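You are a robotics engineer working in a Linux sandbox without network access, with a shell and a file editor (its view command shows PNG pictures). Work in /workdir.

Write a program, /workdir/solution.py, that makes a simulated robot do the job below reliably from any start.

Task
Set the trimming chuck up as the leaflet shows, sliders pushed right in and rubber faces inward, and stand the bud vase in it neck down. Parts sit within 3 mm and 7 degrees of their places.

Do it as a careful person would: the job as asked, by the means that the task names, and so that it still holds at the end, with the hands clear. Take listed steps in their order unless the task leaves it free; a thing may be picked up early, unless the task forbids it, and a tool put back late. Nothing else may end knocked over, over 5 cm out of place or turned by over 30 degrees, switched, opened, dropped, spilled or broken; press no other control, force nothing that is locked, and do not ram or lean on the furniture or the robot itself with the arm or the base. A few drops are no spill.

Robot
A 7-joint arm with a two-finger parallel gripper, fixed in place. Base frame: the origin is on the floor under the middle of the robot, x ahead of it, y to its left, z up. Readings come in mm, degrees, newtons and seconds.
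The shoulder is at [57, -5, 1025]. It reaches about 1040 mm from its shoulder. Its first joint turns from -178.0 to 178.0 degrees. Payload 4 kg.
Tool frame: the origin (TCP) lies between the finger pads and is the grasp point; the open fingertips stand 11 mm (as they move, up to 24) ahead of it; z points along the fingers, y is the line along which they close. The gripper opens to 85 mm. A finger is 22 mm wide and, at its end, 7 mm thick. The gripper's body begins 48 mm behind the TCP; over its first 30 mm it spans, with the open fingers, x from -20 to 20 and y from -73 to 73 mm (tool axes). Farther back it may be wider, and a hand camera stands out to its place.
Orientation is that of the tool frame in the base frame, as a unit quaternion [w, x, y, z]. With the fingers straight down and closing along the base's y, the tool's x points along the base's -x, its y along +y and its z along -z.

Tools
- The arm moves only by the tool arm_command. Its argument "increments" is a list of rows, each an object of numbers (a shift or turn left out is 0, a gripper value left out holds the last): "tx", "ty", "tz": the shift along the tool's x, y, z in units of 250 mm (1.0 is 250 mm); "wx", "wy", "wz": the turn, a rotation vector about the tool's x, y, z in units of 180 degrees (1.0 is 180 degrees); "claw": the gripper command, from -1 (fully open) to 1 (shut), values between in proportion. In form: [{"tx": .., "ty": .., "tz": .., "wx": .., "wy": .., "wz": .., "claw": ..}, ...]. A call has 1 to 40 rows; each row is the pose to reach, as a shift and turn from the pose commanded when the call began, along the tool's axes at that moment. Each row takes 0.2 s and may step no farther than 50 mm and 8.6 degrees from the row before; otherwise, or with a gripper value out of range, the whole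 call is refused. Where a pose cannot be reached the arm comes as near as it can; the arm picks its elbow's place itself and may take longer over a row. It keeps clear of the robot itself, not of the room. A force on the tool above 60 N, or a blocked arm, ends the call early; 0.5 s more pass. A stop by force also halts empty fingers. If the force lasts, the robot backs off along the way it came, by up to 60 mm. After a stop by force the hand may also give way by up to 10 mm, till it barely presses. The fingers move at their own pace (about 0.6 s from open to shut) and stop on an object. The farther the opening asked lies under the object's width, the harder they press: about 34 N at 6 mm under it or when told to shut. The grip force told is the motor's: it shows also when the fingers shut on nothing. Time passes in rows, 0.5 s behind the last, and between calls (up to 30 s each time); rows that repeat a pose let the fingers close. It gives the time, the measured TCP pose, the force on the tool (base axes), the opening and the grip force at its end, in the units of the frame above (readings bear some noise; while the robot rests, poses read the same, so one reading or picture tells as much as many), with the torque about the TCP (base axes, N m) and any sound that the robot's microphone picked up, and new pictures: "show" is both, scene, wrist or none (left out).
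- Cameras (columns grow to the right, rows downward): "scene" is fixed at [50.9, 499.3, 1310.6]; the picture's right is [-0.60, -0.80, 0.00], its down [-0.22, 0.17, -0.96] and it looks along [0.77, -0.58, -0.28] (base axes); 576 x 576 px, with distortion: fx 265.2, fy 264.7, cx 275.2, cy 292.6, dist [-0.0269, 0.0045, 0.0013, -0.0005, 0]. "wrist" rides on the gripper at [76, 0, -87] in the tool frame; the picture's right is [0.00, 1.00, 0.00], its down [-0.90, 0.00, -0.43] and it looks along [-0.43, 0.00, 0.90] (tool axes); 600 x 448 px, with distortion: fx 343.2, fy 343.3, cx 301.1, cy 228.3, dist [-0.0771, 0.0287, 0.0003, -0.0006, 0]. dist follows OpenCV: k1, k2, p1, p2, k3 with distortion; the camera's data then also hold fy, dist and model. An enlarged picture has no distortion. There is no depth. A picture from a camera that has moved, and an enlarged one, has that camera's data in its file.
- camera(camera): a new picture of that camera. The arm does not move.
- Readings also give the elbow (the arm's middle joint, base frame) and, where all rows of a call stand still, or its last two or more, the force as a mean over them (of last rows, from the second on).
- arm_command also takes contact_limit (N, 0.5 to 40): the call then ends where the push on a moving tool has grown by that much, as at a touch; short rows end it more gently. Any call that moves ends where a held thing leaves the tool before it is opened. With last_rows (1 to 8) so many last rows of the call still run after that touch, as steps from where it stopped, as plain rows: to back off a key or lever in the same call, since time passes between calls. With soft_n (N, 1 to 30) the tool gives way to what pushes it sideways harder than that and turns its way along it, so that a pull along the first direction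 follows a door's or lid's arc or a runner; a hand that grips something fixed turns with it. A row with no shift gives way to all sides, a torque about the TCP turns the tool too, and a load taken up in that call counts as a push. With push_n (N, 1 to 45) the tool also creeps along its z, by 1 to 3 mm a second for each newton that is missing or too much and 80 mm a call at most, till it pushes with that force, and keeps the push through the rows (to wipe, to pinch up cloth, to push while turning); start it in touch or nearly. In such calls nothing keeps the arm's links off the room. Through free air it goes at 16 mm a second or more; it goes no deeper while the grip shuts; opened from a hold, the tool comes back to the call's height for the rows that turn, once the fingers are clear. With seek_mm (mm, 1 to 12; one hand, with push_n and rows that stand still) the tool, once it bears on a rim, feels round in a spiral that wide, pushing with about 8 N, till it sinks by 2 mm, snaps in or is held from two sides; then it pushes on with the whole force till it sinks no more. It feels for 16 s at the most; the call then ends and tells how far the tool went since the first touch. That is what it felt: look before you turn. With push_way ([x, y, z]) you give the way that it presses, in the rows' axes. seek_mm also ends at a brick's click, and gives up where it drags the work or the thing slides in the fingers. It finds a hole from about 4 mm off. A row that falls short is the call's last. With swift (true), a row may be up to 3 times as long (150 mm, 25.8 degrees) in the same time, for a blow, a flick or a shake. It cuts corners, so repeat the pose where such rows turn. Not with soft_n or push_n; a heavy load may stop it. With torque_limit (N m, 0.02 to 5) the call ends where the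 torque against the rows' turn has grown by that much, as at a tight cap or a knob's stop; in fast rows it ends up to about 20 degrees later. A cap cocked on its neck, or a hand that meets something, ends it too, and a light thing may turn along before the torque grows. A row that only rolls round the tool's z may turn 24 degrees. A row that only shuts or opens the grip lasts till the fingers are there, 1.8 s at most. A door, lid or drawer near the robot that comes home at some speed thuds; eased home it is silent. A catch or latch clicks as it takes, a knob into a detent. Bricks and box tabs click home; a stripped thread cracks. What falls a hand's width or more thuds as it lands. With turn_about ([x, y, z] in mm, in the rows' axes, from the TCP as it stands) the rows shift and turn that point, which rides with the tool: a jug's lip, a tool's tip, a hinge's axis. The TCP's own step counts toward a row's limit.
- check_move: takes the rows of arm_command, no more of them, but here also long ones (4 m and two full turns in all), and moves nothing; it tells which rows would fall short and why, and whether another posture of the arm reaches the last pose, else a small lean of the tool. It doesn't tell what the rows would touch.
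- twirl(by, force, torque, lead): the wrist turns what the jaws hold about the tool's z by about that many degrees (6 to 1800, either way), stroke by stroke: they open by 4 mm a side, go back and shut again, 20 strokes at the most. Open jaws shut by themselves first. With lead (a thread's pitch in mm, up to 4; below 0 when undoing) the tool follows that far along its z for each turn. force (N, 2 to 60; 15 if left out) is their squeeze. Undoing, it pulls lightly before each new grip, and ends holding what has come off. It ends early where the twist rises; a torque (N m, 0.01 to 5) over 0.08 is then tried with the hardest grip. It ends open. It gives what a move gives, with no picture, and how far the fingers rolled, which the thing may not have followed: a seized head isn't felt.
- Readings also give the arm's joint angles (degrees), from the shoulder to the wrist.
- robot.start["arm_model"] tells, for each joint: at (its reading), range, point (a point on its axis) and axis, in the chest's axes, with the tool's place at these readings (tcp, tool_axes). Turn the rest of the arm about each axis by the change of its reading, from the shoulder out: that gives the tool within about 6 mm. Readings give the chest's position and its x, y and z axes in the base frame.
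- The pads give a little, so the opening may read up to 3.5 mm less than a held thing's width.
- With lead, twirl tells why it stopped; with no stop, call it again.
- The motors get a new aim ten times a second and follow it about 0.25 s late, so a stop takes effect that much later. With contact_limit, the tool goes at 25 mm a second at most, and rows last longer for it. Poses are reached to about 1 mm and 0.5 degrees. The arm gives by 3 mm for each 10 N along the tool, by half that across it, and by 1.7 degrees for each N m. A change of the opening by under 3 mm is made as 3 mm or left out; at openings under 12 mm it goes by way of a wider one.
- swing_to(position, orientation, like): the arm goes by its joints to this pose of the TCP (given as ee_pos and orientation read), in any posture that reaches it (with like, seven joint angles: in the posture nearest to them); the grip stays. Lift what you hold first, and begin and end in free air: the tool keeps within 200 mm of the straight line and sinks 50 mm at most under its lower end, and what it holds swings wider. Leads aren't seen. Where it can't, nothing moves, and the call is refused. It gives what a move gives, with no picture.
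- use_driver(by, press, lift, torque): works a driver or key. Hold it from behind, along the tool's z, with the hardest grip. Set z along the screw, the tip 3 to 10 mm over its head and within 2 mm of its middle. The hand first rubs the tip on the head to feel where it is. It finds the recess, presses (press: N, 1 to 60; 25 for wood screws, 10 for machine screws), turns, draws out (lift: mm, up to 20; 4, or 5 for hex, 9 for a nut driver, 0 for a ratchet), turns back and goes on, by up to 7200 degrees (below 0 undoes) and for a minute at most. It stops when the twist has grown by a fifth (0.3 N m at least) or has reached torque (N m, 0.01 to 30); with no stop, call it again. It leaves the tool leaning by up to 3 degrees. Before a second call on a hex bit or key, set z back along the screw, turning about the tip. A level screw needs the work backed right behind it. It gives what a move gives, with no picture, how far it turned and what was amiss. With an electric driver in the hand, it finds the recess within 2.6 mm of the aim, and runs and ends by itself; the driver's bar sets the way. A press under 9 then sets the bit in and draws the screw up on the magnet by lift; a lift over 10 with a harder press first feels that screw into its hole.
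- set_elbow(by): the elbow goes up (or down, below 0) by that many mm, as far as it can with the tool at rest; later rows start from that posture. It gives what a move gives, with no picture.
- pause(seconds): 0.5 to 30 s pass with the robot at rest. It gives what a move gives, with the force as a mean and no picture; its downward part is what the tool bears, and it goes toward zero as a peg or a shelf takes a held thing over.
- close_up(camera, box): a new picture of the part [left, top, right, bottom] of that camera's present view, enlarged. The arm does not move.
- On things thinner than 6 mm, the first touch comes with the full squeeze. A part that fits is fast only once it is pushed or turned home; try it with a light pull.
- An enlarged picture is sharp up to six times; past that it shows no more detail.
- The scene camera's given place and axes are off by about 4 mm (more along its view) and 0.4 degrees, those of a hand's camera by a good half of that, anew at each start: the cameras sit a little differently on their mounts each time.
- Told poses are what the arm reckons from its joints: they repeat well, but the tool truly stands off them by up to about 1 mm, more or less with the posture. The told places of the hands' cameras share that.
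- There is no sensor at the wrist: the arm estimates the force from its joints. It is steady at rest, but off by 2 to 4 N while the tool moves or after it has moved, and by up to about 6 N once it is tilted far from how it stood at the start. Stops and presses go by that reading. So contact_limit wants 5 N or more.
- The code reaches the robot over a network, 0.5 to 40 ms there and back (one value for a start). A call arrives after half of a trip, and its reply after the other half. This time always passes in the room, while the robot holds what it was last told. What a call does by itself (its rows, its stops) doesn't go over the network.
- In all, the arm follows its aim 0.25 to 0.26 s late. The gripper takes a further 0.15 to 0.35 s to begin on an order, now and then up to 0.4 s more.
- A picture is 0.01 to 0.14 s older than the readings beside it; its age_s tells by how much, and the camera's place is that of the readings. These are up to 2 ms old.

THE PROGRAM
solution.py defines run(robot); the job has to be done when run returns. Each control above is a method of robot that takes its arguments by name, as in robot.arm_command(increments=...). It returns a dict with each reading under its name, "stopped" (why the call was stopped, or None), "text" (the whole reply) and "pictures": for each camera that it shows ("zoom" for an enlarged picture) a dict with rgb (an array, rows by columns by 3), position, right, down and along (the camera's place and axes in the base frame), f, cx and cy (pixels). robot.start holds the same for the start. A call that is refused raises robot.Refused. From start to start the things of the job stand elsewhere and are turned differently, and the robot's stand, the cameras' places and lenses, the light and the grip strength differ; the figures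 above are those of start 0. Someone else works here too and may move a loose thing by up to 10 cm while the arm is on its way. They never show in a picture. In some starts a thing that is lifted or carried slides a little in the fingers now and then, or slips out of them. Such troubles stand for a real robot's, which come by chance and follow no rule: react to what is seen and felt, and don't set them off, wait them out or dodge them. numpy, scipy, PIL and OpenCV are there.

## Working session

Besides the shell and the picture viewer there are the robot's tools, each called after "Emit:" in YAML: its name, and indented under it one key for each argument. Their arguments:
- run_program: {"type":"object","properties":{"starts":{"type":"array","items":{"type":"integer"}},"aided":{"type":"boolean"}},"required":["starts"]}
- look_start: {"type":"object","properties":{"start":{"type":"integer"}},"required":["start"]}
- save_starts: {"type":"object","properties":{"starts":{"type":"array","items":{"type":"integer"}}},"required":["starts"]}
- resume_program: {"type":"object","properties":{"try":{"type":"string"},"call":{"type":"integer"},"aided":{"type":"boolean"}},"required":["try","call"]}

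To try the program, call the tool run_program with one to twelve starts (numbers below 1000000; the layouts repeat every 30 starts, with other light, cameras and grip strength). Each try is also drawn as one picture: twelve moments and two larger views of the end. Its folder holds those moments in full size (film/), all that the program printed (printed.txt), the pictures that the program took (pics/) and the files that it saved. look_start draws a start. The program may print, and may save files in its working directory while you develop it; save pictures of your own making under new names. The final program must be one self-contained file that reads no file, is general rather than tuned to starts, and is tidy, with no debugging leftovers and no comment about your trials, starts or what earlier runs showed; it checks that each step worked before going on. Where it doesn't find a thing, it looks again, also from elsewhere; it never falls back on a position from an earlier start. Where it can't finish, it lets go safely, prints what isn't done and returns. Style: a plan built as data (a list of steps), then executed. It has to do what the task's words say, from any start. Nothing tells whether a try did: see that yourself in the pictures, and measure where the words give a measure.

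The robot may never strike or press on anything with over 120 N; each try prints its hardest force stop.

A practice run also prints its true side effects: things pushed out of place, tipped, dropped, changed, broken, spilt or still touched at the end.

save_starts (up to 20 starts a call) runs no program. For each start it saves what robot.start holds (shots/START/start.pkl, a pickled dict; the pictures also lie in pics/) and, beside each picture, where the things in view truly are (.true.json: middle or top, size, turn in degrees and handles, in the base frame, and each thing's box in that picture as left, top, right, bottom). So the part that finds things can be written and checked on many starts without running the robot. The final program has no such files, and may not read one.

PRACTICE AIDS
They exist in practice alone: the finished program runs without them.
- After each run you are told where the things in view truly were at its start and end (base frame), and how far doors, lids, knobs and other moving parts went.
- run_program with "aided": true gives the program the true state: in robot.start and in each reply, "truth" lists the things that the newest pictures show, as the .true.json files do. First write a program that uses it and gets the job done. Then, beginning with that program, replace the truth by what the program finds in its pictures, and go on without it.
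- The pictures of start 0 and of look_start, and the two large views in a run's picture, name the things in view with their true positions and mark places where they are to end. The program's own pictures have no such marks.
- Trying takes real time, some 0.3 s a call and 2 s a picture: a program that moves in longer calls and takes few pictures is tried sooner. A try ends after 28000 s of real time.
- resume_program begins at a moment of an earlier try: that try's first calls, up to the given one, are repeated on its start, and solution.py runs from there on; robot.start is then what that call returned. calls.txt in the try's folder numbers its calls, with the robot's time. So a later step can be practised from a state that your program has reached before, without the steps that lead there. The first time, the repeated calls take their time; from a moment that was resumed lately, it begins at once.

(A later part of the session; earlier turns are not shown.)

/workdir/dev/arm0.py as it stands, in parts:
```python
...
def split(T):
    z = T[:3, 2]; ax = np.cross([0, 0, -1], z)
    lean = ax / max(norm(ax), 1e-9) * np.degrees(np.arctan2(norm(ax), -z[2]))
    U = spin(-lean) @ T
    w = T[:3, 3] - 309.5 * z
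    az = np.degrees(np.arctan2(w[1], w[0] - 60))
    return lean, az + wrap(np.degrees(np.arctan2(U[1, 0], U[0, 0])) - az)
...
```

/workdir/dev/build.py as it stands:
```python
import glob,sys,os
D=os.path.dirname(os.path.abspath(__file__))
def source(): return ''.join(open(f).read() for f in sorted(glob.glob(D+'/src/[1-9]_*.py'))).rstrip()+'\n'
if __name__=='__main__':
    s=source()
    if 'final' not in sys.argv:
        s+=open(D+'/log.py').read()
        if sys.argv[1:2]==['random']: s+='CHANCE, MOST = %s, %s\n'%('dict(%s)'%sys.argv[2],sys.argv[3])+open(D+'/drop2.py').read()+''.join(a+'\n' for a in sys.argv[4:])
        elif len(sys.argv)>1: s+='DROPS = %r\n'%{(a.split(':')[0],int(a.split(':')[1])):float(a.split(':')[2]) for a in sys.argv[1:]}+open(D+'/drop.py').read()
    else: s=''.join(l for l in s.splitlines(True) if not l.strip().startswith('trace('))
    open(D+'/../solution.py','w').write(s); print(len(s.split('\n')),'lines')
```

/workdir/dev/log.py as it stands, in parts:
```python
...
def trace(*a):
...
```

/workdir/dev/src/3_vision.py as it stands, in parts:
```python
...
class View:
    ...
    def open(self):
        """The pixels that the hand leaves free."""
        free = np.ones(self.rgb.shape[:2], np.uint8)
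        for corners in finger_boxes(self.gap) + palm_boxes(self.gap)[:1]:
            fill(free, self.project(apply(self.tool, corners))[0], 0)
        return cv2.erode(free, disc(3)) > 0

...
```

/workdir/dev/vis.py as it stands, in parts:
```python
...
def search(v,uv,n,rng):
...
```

```bash
cd /workdir; sed -n 1,245p dev/src/2_shapes.py
```

```text
# --------------------------------------------------------------------------------------- shapes

def box(x0, x1, y0, y1, z0, z1):
    return np.array(list(product((x0, x1), (y0, y1), (z0, z1))), float)


def rectangle(a, b, x=0.0):
    return [(x + a, b), (x - a, b), (x - a, -b), (x + a, -b)]


def arc(radius, angles):
    return [(radius * np.cos(a), radius * np.sin(a)) for a in np.radians(angles)]


def prism(corners, z0, z1):
    return np.array([(x, y, z) for x, y in corners for z in (z0, z1)], float)


def chain(corners, z, trim=0.0):
    """The edges from corner to corner at one height, each shortened at both ends."""
    points = np.array([(x, y, z) for x, y in corners], float)
    ways = [(b - a) / norm(b - a) for a, b in zip(points, points[1:])]
    return [(a + trim * way, b - trim * way) for a, b, way in zip(points, points[1:], ways)]


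def ring(corners, z, trim=0.0):
    return chain(corners + corners[:1], z, trim)


def posts(corners, z0, z1):
    return [((x, y, z0), (x, y, z1)) for x, y in corners]


def half_spaces(corners):
    return np.unique(ConvexHull(corners).equations.round(6), axis=0)


def yaws(count):
    return [turn(z=360 * k / count) for k in range(count)]


class Shape:
    """A rigid thing: convex pieces with their colours, and the edges that a picture shows of it.

    likes: turns after which it looks the same; rests: turns in which it can lie on a flat top;
    holds: (closing direction about z, width there, point between the pads, bites beyond it).
    """

    def __init__(self, name, pieces, edges, solids=None, likes=None, rests=(), holds=(), spacing=1.5):
        self.name, self.pieces, self.holds = name, pieces, holds
        self.solids = [half_spaces(s) for s in solids or [corners for corners, _ in pieces]]
        self.corners = np.vstack([corners for corners, _ in pieces])
        self.middle = (self.corners.min(0) + self.corners.max(0)) / 2
        self.radius = norm(self.corners - self.middle, axis=1).max()
        self.colour = pieces[0][1]
        self.likes = [shift(*self.middle) @ like @ shift(*-self.middle) for like in likes or [np.eye(4)]]
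        self.rests = [self.laid(rest) for rest in [np.eye(4), *rests]]
        points, tangents = [], []
        for a, b in np.array(edges, float):
            count = max(1, round(norm(b - a) / spacing))
            points += [a + (b - a) * (0.08 + 0.84 * (k + 0.5) / count) for k in range(count)]
            tangents += [(b - a) / norm(b - a)] * count
        self.points, self.tangents = np.array(points), np.array(tangents)

    def laid(self, rotation):
        """The pose with this turn in which the thing lies on the plane z = 0, over the origin."""
        pose = rotation @ shift(*-self.middle)
        return shift(z=-apply(pose, self.corners)[:, 2].min()) @ pose

    def outline(self, eye):
        """Points on the edges that may show from eye, and the edges' directions there."""
        return self.points, self.tangents


class Round(Shape):
    """A thing turned about z, given by convex sections of (radius, height) and the rims that show as edges."""

    def __init__(self, name, sections, rims, colour, **rest):
        bodies = [np.array([(x, y, z) for r, z in section for x, y in arc(r, np.arange(0, 360, 15))])
                  for section in sections]
        edges = [edge for r, z in rims for edge in ring(arc(r, np.arange(0, 360, 6)), z)]
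        super().__init__(name, [(body, colour) for body in bodies], edges,
                         [body * (0.96, 0.96, 1) for body in bodies], **rest)
        radii, heights = np.array([point for section in sections for point in section], float).T
        self.heights = np.arange(0.5, heights[-1] - 0.5, 0.05)
        self.radii = ndimage.gaussian_filter1d(np.interp(self.heights, heights, radii), 16, mode='nearest')

    def outline(self, eye):
        slope = np.gradient(self.radii, self.heights)
        cosine = (self.radii - slope * (self.heights - eye[2])) / max(norm(eye[:2]), 1e-6)
        seen = abs(cosine) < 1
        points, tangents = [self.points], [self.tangents]
        for side in (1, -1):
            angle = np.radians(heading(eye)) + side * np.arccos(cosine[seen])
            outward = np.c_[np.cos(angle), np.sin(angle)]
            rim = np.c_[outward * self.radii[seen, None], self.heights[seen]]
            spaced = np.flatnonzero(np.diff(np.cumsum(norm(np.diff(rim, axis=0), axis=1)) // 2))
            along = np.cross(np.c_[outward, -slope[seen]], rim - eye)[spaced]
            points.append(rim[spaced])
            tangents.append(along / norm(along, axis=1, keepdims=True))
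        return np.vstack(points), np.vstack(tangents)


PLATE_RADIUS, PLATE_TOP, HUB_TOP, SLOT_FLOOR = 115.0, 25.25, 27.0, 12.2
SLOT_MOUTH, SLOT_HOME = 98.0, 56.0            # a slider's distance from the plate's middle
ROD_FOOT, JAW_FOOT, JAW_HOLE = 28.2, 82.2, 8.0
BLOCK_HOLES = [shift(x, 0, 6) for x in (-36, 0, 36)]


def make_plate():
    hub = arc(40 / np.cos(np.pi / 6), np.arange(30, 390, 60))
    rim = arc(114.45, np.linspace(9, 111, 35))
    edges, solids = ring(hub, HUB_TOP), [prism(hub, 0, HUB_TOP)]
    slot = chain(rim, PLATE_TOP) + chain(arc(114.7, np.linspace(-7, 7, 6)), 12.5)
    walls = [prism(rim[::3] + [rim[-1], (113, 15.8), (9.1, 15.8), (-42.8, 105.8)], 0, 25)]
    for side in (1, -1):
        for x0, y0, x1, y1, z in ((40, 11.1, 73, 11.1, 26.5), (40, 18.6, 78, 18.6, 26.8), (78, 15.1, 78, 18.6, 26.8),
                                  (78, 15.8, 113, 15.8, 25), (78, 15.8, 113, 15.8, 12.8)):
            slot += chain([(x0, side * y0), (x1, side * y1)], z)
        walls.append(box(40, 73, side * 11.1, side * 18.6, 22, 26.6))
    for third in yaws(3):
        edges += [apply(third, edge) for edge in slot]
        solids += [apply(third, wall) for wall in walls]
    pieces = [prism(arc(PLATE_RADIUS, np.arange(0, 360, 10)), 0, PLATE_TOP), prism(hub, 0, HUB_TOP)]
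    pieces += [apply(third, box(40, 78, -18.6, 18.6, 0, HUB_TOP)) for third in yaws(3)]
    return Shape('plate', [(piece, 'grey') for piece in pieces], edges, solids, likes=yaws(3), spacing=3.0)


def make_slider():
    edges = (ring(rectangle(15.2, 9.2), 36, 1.5) + ring(rectangle(16, 15), 5, 3) + ring(rectangle(16, 15), 0, 3)
             + ring(rectangle(6.9, 6.9), 36) + ring(rectangle(5.3, 5.3), 34.5) + posts(rectangle(15.6, 9.6), 7, 34))
    foot = box(-16, 16, -15, 15, 0, 5)
    solids = [foot, box(-15.4, 15.4, -9.4, 9.4, 0, 33.5)]
    for side in (1, -1):
        solids += [box(side * 6.3, side * 15.4, -9.4, 9.4, 0, 36), box(-15.4, 15.4, side * 6.3, side * 9.4, 0, 36)]
    return Shape('slider', [(box(-16, 16, -10, 10, 0, 36), 'blue'), (foot, 'blue')], edges, solids, likes=yaws(2),
                 rests=[turn(y=90), turn(x=99.2), turn(x=180)],
                 holds=[(0, 20, (0, 0, 26), (7, 3, -1)), (90, 32, (0, 0, 26), (7, 3, -1))])


def make_rod():
    edges = posts(rectangle(5, 5), 2, 68)
    for half, z in ((4, 0), (5, 1), (5, 69), (4, 70)):
        edges += ring(rectangle(half, half), z)
    solid = np.vstack([box(-5, 5, -5, 5, 1, 69), box(-4, 4, -4, 4, 0, 70)])
    return Shape('rod', [(box(-5, 5, -5, 5, 0, 70), 'steel')], edges, [solid],
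                 likes=[yaw @ end for end in (np.eye(4), turn(x=180)) for yaw in yaws(4)], rests=[turn(y=90)],
                 holds=[(0, 10, (0, 0, height), (10, 6, 2, -0.5, -3.5, -7.5)) for height in (56, 40, 72)])


def make_jaw():
    body, face = rectangle(16.75, 11, 2.25), [(-19, 10.5), (-19, -10.5)]
    rubber = np.vstack([box(-19, -14.5, -10.5, 10.5, 0, 20), [(-14.5, 10.5, 28), (-14.5, -10.5, 28)]])
    edges = (ring(rectangle(16.3, 10.55, 2.25), 27.65) + ring(body, 0) + posts(body, 1, 27)
             + ring(rectangle(6.9, 6.9, JAW_HOLE), 0) + posts(face, 0, 20) + chain(face, 0) + chain(face, 20))
    edges += [((x, y, z), (-14.5, y, top)) for (x, y), (z, top) in product(face, ((0, 0), (20, 28)))]
    pieces = [(prism(body, 0, 28), 'orange'), (rubber, 'dark')]
    return Shape('jaw', pieces, edges, [prism(body, 0, 27.5), rubber],
                 rests=[turn(x=90), turn(x=-90), turn(x=180), turn(y=90), turn(y=-90)],
                 holds=[(0, 22, (3, 0, 14), (7, 3, -1)), (90, 38, (0, 0, 14), (7, 3, -1))])


def make_block():
    edges = ring(rectangle(57.5, 23), 24, 4) + ring(rectangle(57.5, 23), 0, 4)
    for hole in BLOCK_HOLES:
        edges += ring(rectangle(6.7, 6.7, hole[0, 3]), 24)
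    return Shape('block', [(box(-57.5, 57.5, -23, 23, 0, 24), 'wood')], edges, likes=yaws(2), spacing=2.5)


def make_vase():
    lip, neck = [(13, 0), (14.5, 1.5), (14.5, 3), (12, 8)], [(12, 8), (11.5, 24)]
    belly = [(11.5, 24), (13.5, 30), (24, 47), (28, 55), (28, 97.5), (27.1, 100), (25.3, 103), (23.3, 106)]
    return Round('vase', [lip, neck, belly], [(10.8, 0), belly[-1]], 'pale',
                 likes=yaws(24), rests=[turn(y=90), turn(x=180)],
                 holds=[(0, 56, (0, 0, 93), (6, 3)), (0, 56, (0, 0, 76), (12,)), (0, 25, (0, 0, 17), (12, 7))])


PLATE, SLIDER, ROD, JAW, BLOCK, VASE = make_plate(), make_slider(), make_rod(), make_jaw(), make_block(), make_vase()
JAW_SOCKET = Shape('jaw', JAW.pieces, ring(rectangle(6.9, 6.9, JAW_HOLE), 0))
SLIDER_HEAD = Shape('slider', [(box(-16, 16, -10, 10, 14, 36), 'blue')], ring(rectangle(16, 10), 36))    # over the slot


def seat(shape, slot):
    """Where a part belongs, in the plate's frame."""
    along = {SLIDER: shift(SLOT_HOME, 0, SLOT_FLOOR), ROD: shift(SLOT_HOME, 0, ROD_FOOT),
             JAW: shift(SLOT_HOME - JAW_HOLE, 0, JAW_FOOT), VASE: shift(z=HUB_TOP)}
    return turn(z=120 * slot) @ along[shape]


def seated(shape, slot, pose):
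    """Whether a part at this pose in the plate's frame is in its place, as closely as pictures tell."""
    goal = seat(shape, slot)
    return (norm(apply(pose, shape.middle) - apply(goal, shape.middle)) < (2.2 if shape is SLIDER else 4)
            and min(apart(pose @ like, goal)[1] for like in shape.likes) < 10)


def fingertip(gap):
    """How far the fingertips stand ahead of the TCP."""
    return min(24.0, 11 + 57.15 * (np.sqrt(1 - (gap / 114.3 - 0.096) ** 2) - 0.76))


def finger_boxes(gap):
    """Pads, backings and knuckles, in the tool frame."""
    tip, half = fingertip(gap), gap / 2
    return [box(-x, x, side * (half + y0), side * (half + y1), tip - z0, tip - z1) for side in (1, -1)
            for x, y0, y1, z0, z1 in ((11, 0, 7.5, 38, 0), (8, 7, 14, 38, 6), (15, 1, 31, 56, 33))]


def palm_boxes(gap):
    """Links, body, camera and wrist, in the tool frame."""
    wide = 54 + gap / 4
    return [box(-20, 20, -wide, wide, -100, -48), box(-45, 45, -48, 48, -330, -98), box(-52, -27, -20, 20, -120, -76),
            box(35, 102, -26, 26, -129, -76), box(35, 81, -50, 50, -167, -135)]


@dataclass(eq=False)
class Thing:
    shape: Shape
    pose: np.ndarray

    @property
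    def middle(self):
        return apply(self.pose, self.shape.middle)

    @property
    def summit(self):
        """The point of its surface over its middle."""
        planes = half_spaces(apply(self.pose, self.shape.corners))
        planes = planes[planes[:, 2] > 0.01]
        return self.middle + (0, 0, (-(planes[:, :3] @ self.middle + planes[:, 3]) / planes[:, 2]).min())

    @property
    def upright(self):
        return self.pose[2, 2] > 0.97
```

```bash
cd /workdir; cat > /tmp/d.py <<'E'
import glob,re,numpy as np
rows=[]
for f in sorted(glob.glob('runs/*/trace.txt')):
    L=open(f).read().split('\n')
    ins=[l for l in L if ' inspect jaw' in l]
    if not ins: continue
    n=ins[-1].split()[0]
    if not any(l.split()[:3]==[n,'inspect','vase'] for l in L if l.strip()): continue
    tr=sum('TROUBLE' in l for l in L)
    for l in ins:
        if l.split()[0]!=n: continue
        a,b=[np.array(x.split(),float) for x in re.findall(r'\[(.*?)\]',l)]
        rows.append((f.split('/')[1],float(l.split()[4]),np.linalg.norm(a),np.linalg.norm(b),b,a,tr))
print(len(rows))
rows=[r for r in rows if r[0]>='020']
print(len(rows),np.percentile([r[3] for r in rows],[50,90,95,99,100]),np.percentile([r[2] for r in rows],[50,90,95,99,100]))
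for r in sorted(rows,key=lambda r:-r[3])[:25]: print(r[0],r[1],'%.1f mm %.1f deg'%r[2:4],r[4],r[5],'troubles',r[6])
print()
for r in sorted(rows,key=lambda r:-r[2])[:10]: print(r[0],r[1],'%.1f mm %.1f deg'%r[2:4],r[4],r[5],'troubles',r[6])
E
python3 /tmp/d.py
```

```text
Traceback (most recent call last):
  File "/tmp/d.py", line 12, in <module>
    a,b=[np.array(x.split(),float) for x in re.findall(r'\[(.*?)\]',l)]
    ^^^
ValueError: not enough values to unpack (expected 2, got 1)
```

```bash
cd /workdir; sed -i "s/if l.split()\[0\]!=n: continue/if l.split()[0]!=n or l.count('[')!=2: continue/" /tmp/d.py; python3 /tmp/d.py
```

```text
318
231 [4.14487636 4.81144469 5.08917998 5.71283596 6.56505902] [1.08627805 1.72336879 1.97610364 2.36040953 2.53179778]
063_start244 0.88 1.3 mm 6.6 deg [ 0.5 -2.1 -6.2] [-0.8  1.   0.3] troubles 1
031_start7 0.9 1.7 mm 6.3 deg [-0.6 -3.1  5.4] [-1.5 -0.8  0.3] troubles 1
042_start173 0.9 1.0 mm 5.8 deg [ 0.9 -3.6 -4.5] [-0.8  0.3  0.5] troubles 7
030_start7 0.91 1.8 mm 5.4 deg [-0.6 -5.4  0. ] [-1.8 -0.2  0.1] troubles 14
063_start244 0.93 0.9 mm 5.3 deg [-0.8 -5.1  1.3] [-0.7 -0.6 -0.2] troubles 1
026_start3 0.88 1.9 mm 5.3 deg [-0.5 -5.2  1. ] [-1.8 -0.5  0.1] troubles 1
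042_start171 0.82 0.9 mm 5.3 deg [-0.4 -5.2 -0.8] [-0.7 -0.4 -0.3] troubles 7
033_start123 0.89 2.5 mm 5.2 deg [-0.6 -5.2  0.2] [-2.4 -0.7  0.4] troubles 0
034_start131 0.91 2.4 mm 5.2 deg [ 0.1 -5.2  0.5] [-2.3 -0.7  0.2] troubles 2
041_start165 0.86 1.9 mm 5.2 deg [-0.5 -5.2  0.1] [-1.5 -1.1 -0.3] troubles 5
033_start122 0.91 1.7 mm 5.1 deg [-0.6 -5.1 -0.1] [-1.6  0.5  0.2] troubles 0
041_start167 0.89 0.4 mm 5.1 deg [-0.2 -5.1  0.1] [0.3 0.1 0.3] troubles 1
036_start152 0.88 2.1 mm 5.1 deg [-0.5 -5.  -0.7] [-2.  -0.3  0.5] troubles 1
035_start133 0.91 1.2 mm 5.0 deg [-0.7 -5.  -0.1] [-1.1 -0.3  0.3] troubles 0
036_start154 0.93 2.0 mm 5.0 deg [ 0.9 -4.9 -0.4] [-1.8  0.7  0.4] troubles 1
040_start209 0.86 1.5 mm 5.0 deg [-0.5 -4.9  0.7] [-1.3 -0.6  0.3] troubles 3
041_start164 0.87 1.2 mm 5.0 deg [ 0.5 -4.9 -0.7] [-1.1  0.1  0.5] troubles 6
030_start7 0.38 1.1 mm 5.0 deg [-0.3 -4.9 -0.8] [ 1.  -0.3  0.3] troubles 14
042_start174 0.91 1.9 mm 5.0 deg [-0.8 -4.9  0.2] [-1.8  0.4  0.4] troubles 1
036_start151 0.91 1.8 mm 4.9 deg [ 0.5 -4.9  0.1] [-1.6 -0.7  0.3] troubles 0
027_start12 0.89 0.4 mm 4.9 deg [-0.4 -4.9 -0.1] [-0.2  0.4 -0. ] troubles 4
041_start164 0.83 1.2 mm 4.9 deg [ 0.1 -4.8  1. ] [-1.2 -0.3  0.1] troubles 6
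023_start22 0.93 1.4 mm 4.9 deg [-0.8 -4.8 -0.1] [-0.7 -1.1  0.6] troubles 2
023_start3 0.88 1.1 mm 4.8 deg [-0.5 -4.7  0.9] [-1.1 -0.1  0.1] troubles 2
036_start144 0.84 2.0 mm 4.8 deg [-0.2 -4.8 -0.2] [-2.  -0.1  0.2] troubles 2

033_start123 0.89 2.5 mm 5.2 deg [-0.6 -5.2  0.2] [-2.4 -0.7  0.4] troubles 0
034_start131 0.91 2.4 mm 5.2 deg [ 0.1 -5.2  0.5] [-2.3 -0.7  0.2] troubles 2
041_start167 0.91 2.4 mm 4.6 deg [-0.5 -4.6  0.1] [-2.   1.3  0.3] troubles 1
035_start134 0.93 2.3 mm 4.8 deg [ 0.5 -4.7 -0.6] [-2.2  0.5  0.1] troubles 0
041_start161 0.92 2.2 mm 4.8 deg [-0.8 -4.7  0.4] [-1.8 -1.2  0.2] troubles 5
036_start152 0.88 2.1 mm 5.1 deg [-0.5 -5.  -0.7] [-2.  -0.3  0.5] troubles 1
036_start144 0.84 2.0 mm 4.8 deg [-0.2 -4.8 -0.2] [-2.  -0.1  0.2] troubles 2
036_start142 0.92 2.0 mm 4.5 deg [ 0.6 -4.5 -0.2] [-1.3  0.2  1.5] troubles 2
042_start172 0.83 2.0 mm 4.1 deg [-0.6 -4.1  0.1] [-1.8 -0.8  0.3] troubles 3
036_start147 0.87 2.0 mm 4.2 deg [-0.5 -4.2 -0.4] [-1.8 -0.6  0.6] troubles 1
```

```bash
cd /workdir; cat > /tmp/e.py <<'E'
import glob,re,numpy as np,collections
R=collections.defaultdict(list)
for f in sorted(glob.glob('runs/*/trace.txt')):
    run=f.split('/')[1]
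    if run<'020': continue
    for l in open(f):
        w=l.split()
        if len(w)<3 or l.count('[')<2: continue
        if w[1]=='inspect': kind,score='inspect '+w[2],float(w[4])
        elif w[1]=='confirm': kind,score='confirm '+re.search(r'(slider|rod|jaw|vase)',l)[1],float(w[3])
        else: continue
        a,b=[np.array(x.split(),float) for x in re.findall(r'\[(.*?)\]',l)[:2]]
        if score>0.62: R[kind].append((np.linalg.norm(a),np.linalg.norm(b if 'vase' not in kind else b[:2]),run,l.strip()))
for k,v in sorted(R.items()):
    print(k,len(v),np.percentile([r[0] for r in v],[50,95,99,100]).round(1),np.percentile([r[1] for r in v],[50,95,99,100]).round(1))
    if 'slider' not in k:
        for r in v:
            if r[0]>2.9 or r[1]>6.3: print('    ',r[2],r[3])
E
python3 /tmp/e.py
```

```text
confirm jaw 223 [1.9 3.  3.2 3.6] [4.7 5.3 5.3 5.4]
     021_start22 707 confirm 0 0.96 [-2.9 -0.6 -0.2] [-0.2 -4.5 -0.7] jaw-true[-0.3 0.0 0.8] t5/6
     023_start22 261 confirm 0 0.96 [-2.9 -1.0 -0.2] [-0.2 -4.6 -0.7] jaw-true[0.4 0.9 0.3] t5/6
     023_start25 260 confirm 0 0.96 [-3.0 -0.4 -0.2] [-0.2 -4.7 -0.4] jaw-true[-0.2 0.4 0.4] t5/6
     026_start19 220 confirm 0 0.89 [-2.6 1.3 -0.1] [-0.2 -5.4 0.2] jaw-true[0.1 0.2 0.6] t5/6
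     030_start14 597 confirm 0 0.94 [-2.9 -0.7 0.0] [-0.1 -5.2 -0.6] jaw-true[-0.4 0.4 0.6] t5/6
     032_start6 262 confirm 0 0.93 [-3.0 -0.3 -0.1] [-0.1 -4.7 -0.7] jaw-true[-1.2 -0.0 0.3] t5/6
     033_start125 261 confirm 0 0.94 [-3.1 -1.0 -0.2] [-0.3 -4.7 -0.7] jaw-true[-0.3 -1.0 0.4] t5/6
     033_start130 186 confirm 0 0.95 [-2.9 0.3 -0.2] [0.2 -4.5 0.3] jaw-true[-0.6 -0.8 -0.5] t5/6
     033_start131 168 confirm 0 0.90 [-3.0 -0.8 -0.1] [0.0 -4.7 -0.3] jaw-true[1.0 0.1 0.5] t5/6
     034_start131 168 confirm 0 0.91 [-3.0 -0.8 -0.1] [-0.0 -4.7 -0.2] jaw-true[1.0 0.3 0.5] t5/6
     035_start134 202 confirm 2 0.93 [-3.2 0.4 -0.1] [0.3 -4.7 0.4] jaw-true[-1.2 -0.1 0.2] t5/6
     035_start138 170 confirm 0 0.96 [-3.0 -1.0 -0.2] [-0.3 -4.7 -0.6] jaw-true[-0.7 1.3 -0.1] t5/6
     035_start141 212 confirm 2 0.95 [-2.9 0.3 -0.1] [0.3 -4.7 0.3] jaw-true[-0.9 -0.4 0.0] t5/6
     035_start142 169 confirm 0 0.93 [-2.9 -0.2 -0.1] [-0.2 -4.7 -0.1] jaw-true[0.3 -1.0 0.3] t5/6
     035_start142 218 confirm 1 0.89 [-2.9 -0.3 -0.1] [0.2 -4.8 0.4] jaw-true[-0.1 -0.5 0.2] t5/6
     036_start144 292 confirm 2 0.71 [-3.6 0.5 -0.0] [0.2 -5.3 0.5] jaw-true[-1.5 0.8 0.1] t5/6
     036_start154 228 confirm 2 0.88 [-2.8 0.8 -0.1] [0.4 -5.2 -0.8] jaw-true[0.4 -0.8 0.1] t5/6
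     041_start160 366 confirm 1 0.93 [-2.9 -0.3 -0.1] [-0.2 -4.9 -0.4] jaw-true[-1.1 0.0 0.3] t5/6
     041_start161 394 confirm 0 0.82 [-2.8 -1.1 -0.1] [-0.3 -4.8 -0.6] jaw-true[-0.3 0.7 0.2] t5/6
     041_start166 435 confirm 2 0.92 [-2.9 -0.1 -0.1] [0.4 -4.8 0.6] jaw-true[0.3 0.4 0.6] t5/6
     042_start169 171 confirm 0 0.93 [-2.9 -0.1 -0.1] [0.1 -4.6 0.6] jaw-true[-0.7 -0.9 0.3] t5/6
     042_start170 257 confirm 0 0.90 [-2.9 -0.7 -0.1] [-0.2 -4.6 -0.8] jaw-true[-0.3 0.9 0.6] t5/6
     042_start172 189 confirm 0 0.94 [-2.9 -0.9 -0.2] [-0.2 -4.6 -0.6] jaw-true[-0.6 0.5 -0.6] t5/6
     047_start1002 170 confirm 0 0.96 [-3.0 -0.8 -0.2] [-0.2 -4.7 -0.6] jaw-true[0.8 -0.4 0.6] t5/6
confirm rod 255 [0.4 0.8 1.  1.1] [0.5 1.4 1.7 1.8]
confirm slider 271 [ 0.5  2.2 38.8 39.1] [0.3 1.  1.5 2.2]
confirm vase 98 [0.7 1.6 1.9 2.1] [0.3 0.6 0.6 0.7]
inspect jaw 613 [1.6 2.9 3.  3.6] [4.6 5.9 6.4 7. ]
     027_start0 301 inspect jaw 0 0.86 [-2.2 -0.1 0.6] [-0.8 -6.3 0.3]
     027_start12 324 inspect jaw 0 0.90 [-1.7 0.4 0.2] [-0.2 -6.4 -0.2]
     027_start12 373 inspect jaw 0 0.91 [-1.8 0.3 -0.0] [0.1 -6.3 -0.0]
     030_start14 646 inspect jaw 0 0.93 [-2.6 -0.7 0.1] [-0.6 -6.4 0.2]
     030_start21 640 inspect jaw 0 0.92 [-2.8 -0.5 -0.6] [-0.7 -5.8 -0.2]
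     031_start7 179 inspect jaw 2 0.87 [-2.2 -0.7 0.4] [-0.4 -3.4 5.4]
     032_start6 295 inspect jaw 0 0.92 [-2.9 -0.5 0.1] [0.5 -6.0 -0.1]
     032_start6 386 inspect jaw 0 0.90 [-3.0 -0.3 0.3] [-0.5 -5.9 -0.3]
     032_start6 453 inspect jaw 0 0.90 [-2.9 -0.5 0.4] [0.5 -5.8 -0.2]
     032_start6 453 inspect jaw 1 0.93 [-2.9 -0.6 0.4] [-0.7 -5.3 0.2]
     032_start6 529 inspect jaw 1 0.92 [-2.9 -0.7 0.3] [-0.7 -5.4 0.4]
     032_start6 590 inspect jaw 0 0.91 [-3.0 -0.3 0.2] [-0.3 -5.8 -0.2]
     032_start6 651 inspect jaw 0 0.89 [-2.9 -0.3 0.5] [-0.5 -5.8 -0.3]
     032_start6 651 inspect jaw 1 0.92 [-2.8 -0.6 0.5] [-0.7 -5.3 0.3]
     033_start125 288 inspect jaw 0 0.91 [-2.8 -1.0 0.3] [-0.7 -5.7 0.3]
     033_start131 215 inspect jaw 0 0.89 [-3.0 -0.8 -0.1] [-0.5 -5.7 1.0]
     033_start131 290 inspect jaw 0 0.90 [-3.0 -0.8 -0.1] [-0.3 -5.9 0.9]
     033_start131 443 inspect jaw 0 0.86 [-3.0 -1.1 -1.6] [-0.2 -5.7 0.8]
     034_start131 275 inspect jaw 0 0.89 [-3.0 -0.8 -0.1] [-0.4 -5.8 0.9]
     035_start142 202 inspect jaw 0 0.94 [-2.7 -0.4 -0.1] [-0.4 -6.3 0.5]
     040_start209 93 inspect jaw 1 0.86 [-2.9 -0.3 0.1] [0.0 -4.5 1.6]
     040_start209 124 inspect jaw 1 0.90 [-2.8 -0.7 0.4] [0.3 -5.3 0.6]
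     042_start169 204 inspect jaw 0 0.91 [-2.9 0.0 0.3] [0.5 -5.6 -0.3]
     042_start169 289 inspect jaw 0 0.90 [-2.9 -0.0 0.3] [0.1 -5.5 0.1]
     042_start169 441 inspect jaw 0 0.92 [-2.9 -0.1 -0.1] [0.5 -5.3 -0.3]
     042_start169 596 inspect jaw 0 0.90 [-2.9 -0.1 -0.1] [0.7 -5.0 -0.7]
     042_start169 1205 inspect jaw 0 0.92 [-3.0 -0.1 0.1] [0.4 -5.3 -0.2]
     042_start169 1507 inspect jaw 0 0.88 [-2.9 0.0 0.2] [-0.1 -5.4 -0.2]
     042_start169 2024 inspect jaw 0 0.91 [-2.9 -0.0 0.2] [-0.1 -5.6 -0.1]
     042_start169 2643 inspect jaw 0 0.90 [-2.9 0.1 -0.2] [-0.0 -5.5 -0.1]
     042_start169 3319 inspect jaw 0 0.92 [-2.9 -0.0 0.2] [0.3 -5.5 -0.2]
     042_start170 289 inspect jaw 0 0.91 [-2.7 -1.1 0.0] [1.0 -5.0 -0.4]
     042_start170 344 inspect jaw 0 0.92 [-2.8 -1.1 0.1] [1.0 -5.0 -0.2]
     042_start171 474 inspect jaw 1 0.79 [-2.9 -0.6 0.7] [-0.3 -4.9 0.4]
     042_start172 217 inspect jaw 0 0.89 [-3.0 -1.0 -0.7] [-0.1 -5.5 -0.1]
     042_start173 766 inspect jaw 1 0.92 [-0.8 -0.5 0.3] [0.5 -2.1 6.2]
     042_start173 766 inspect jaw 2 0.93 [-1.7 0.4 0.3] [0.7 -3.3 -6.1]
     044_start169 24 inspect jaw 0 0.90 [-2.9 -0.1 0.4] [0.4 -5.5 -0.2]
     044_start169 178 inspect jaw 0 0.91 [-2.9 -0.1 0.1] [0.4 -5.7 -0.3]
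     044_start169 327 inspect jaw 0 0.90 [-2.9 -0.1 0.3] [0.7 -5.7 -0.4]
     044_start169 473 inspect jaw 0 0.90 [-2.9 -0.1 -0.0] [0.5 -5.4 -0.4]
     044_start169 617 inspect jaw 0 0.90 [-2.9 -0.1 0.1] [0.5 -5.4 -0.3]
     044_start169 760 inspect jaw 0 0.89 [-3.0 -0.2 0.1] [0.7 -5.4 -0.4]
     044_start169 1042 inspect jaw 0 0.91 [-2.9 -0.2 0.0] [0.6 -5.7 -0.3]
     063_start244 258 inspect jaw 2 0.88 [-0.8 1.0 0.3] [0.5 -2.1 -6.2]
inspect rod 636 [0.6 1.2 1.4 2. ] [0.7 1.3 1.8 2.7]
inspect slider 1261 [ 0.6  1.3  5.6 38.5] [0.6 1.7 2.2 3.1]
inspect vase 76 [0.9 2.  2.4 2.4] [0.3 0.4 0.6 1. ]
```

```bash
cd /workdir; python3 dev/build.py final; cp solution.py dev/final_065.py; awk 'length>120' solution.py | wc -l; grep -n "trace\|pickle\|open(" solution.py; python3 -m pyflakes solution.py 2>&1 | head
```

```text
1858 lines
0
418:    def open(self):
python3.13: No module named pyflakes
```

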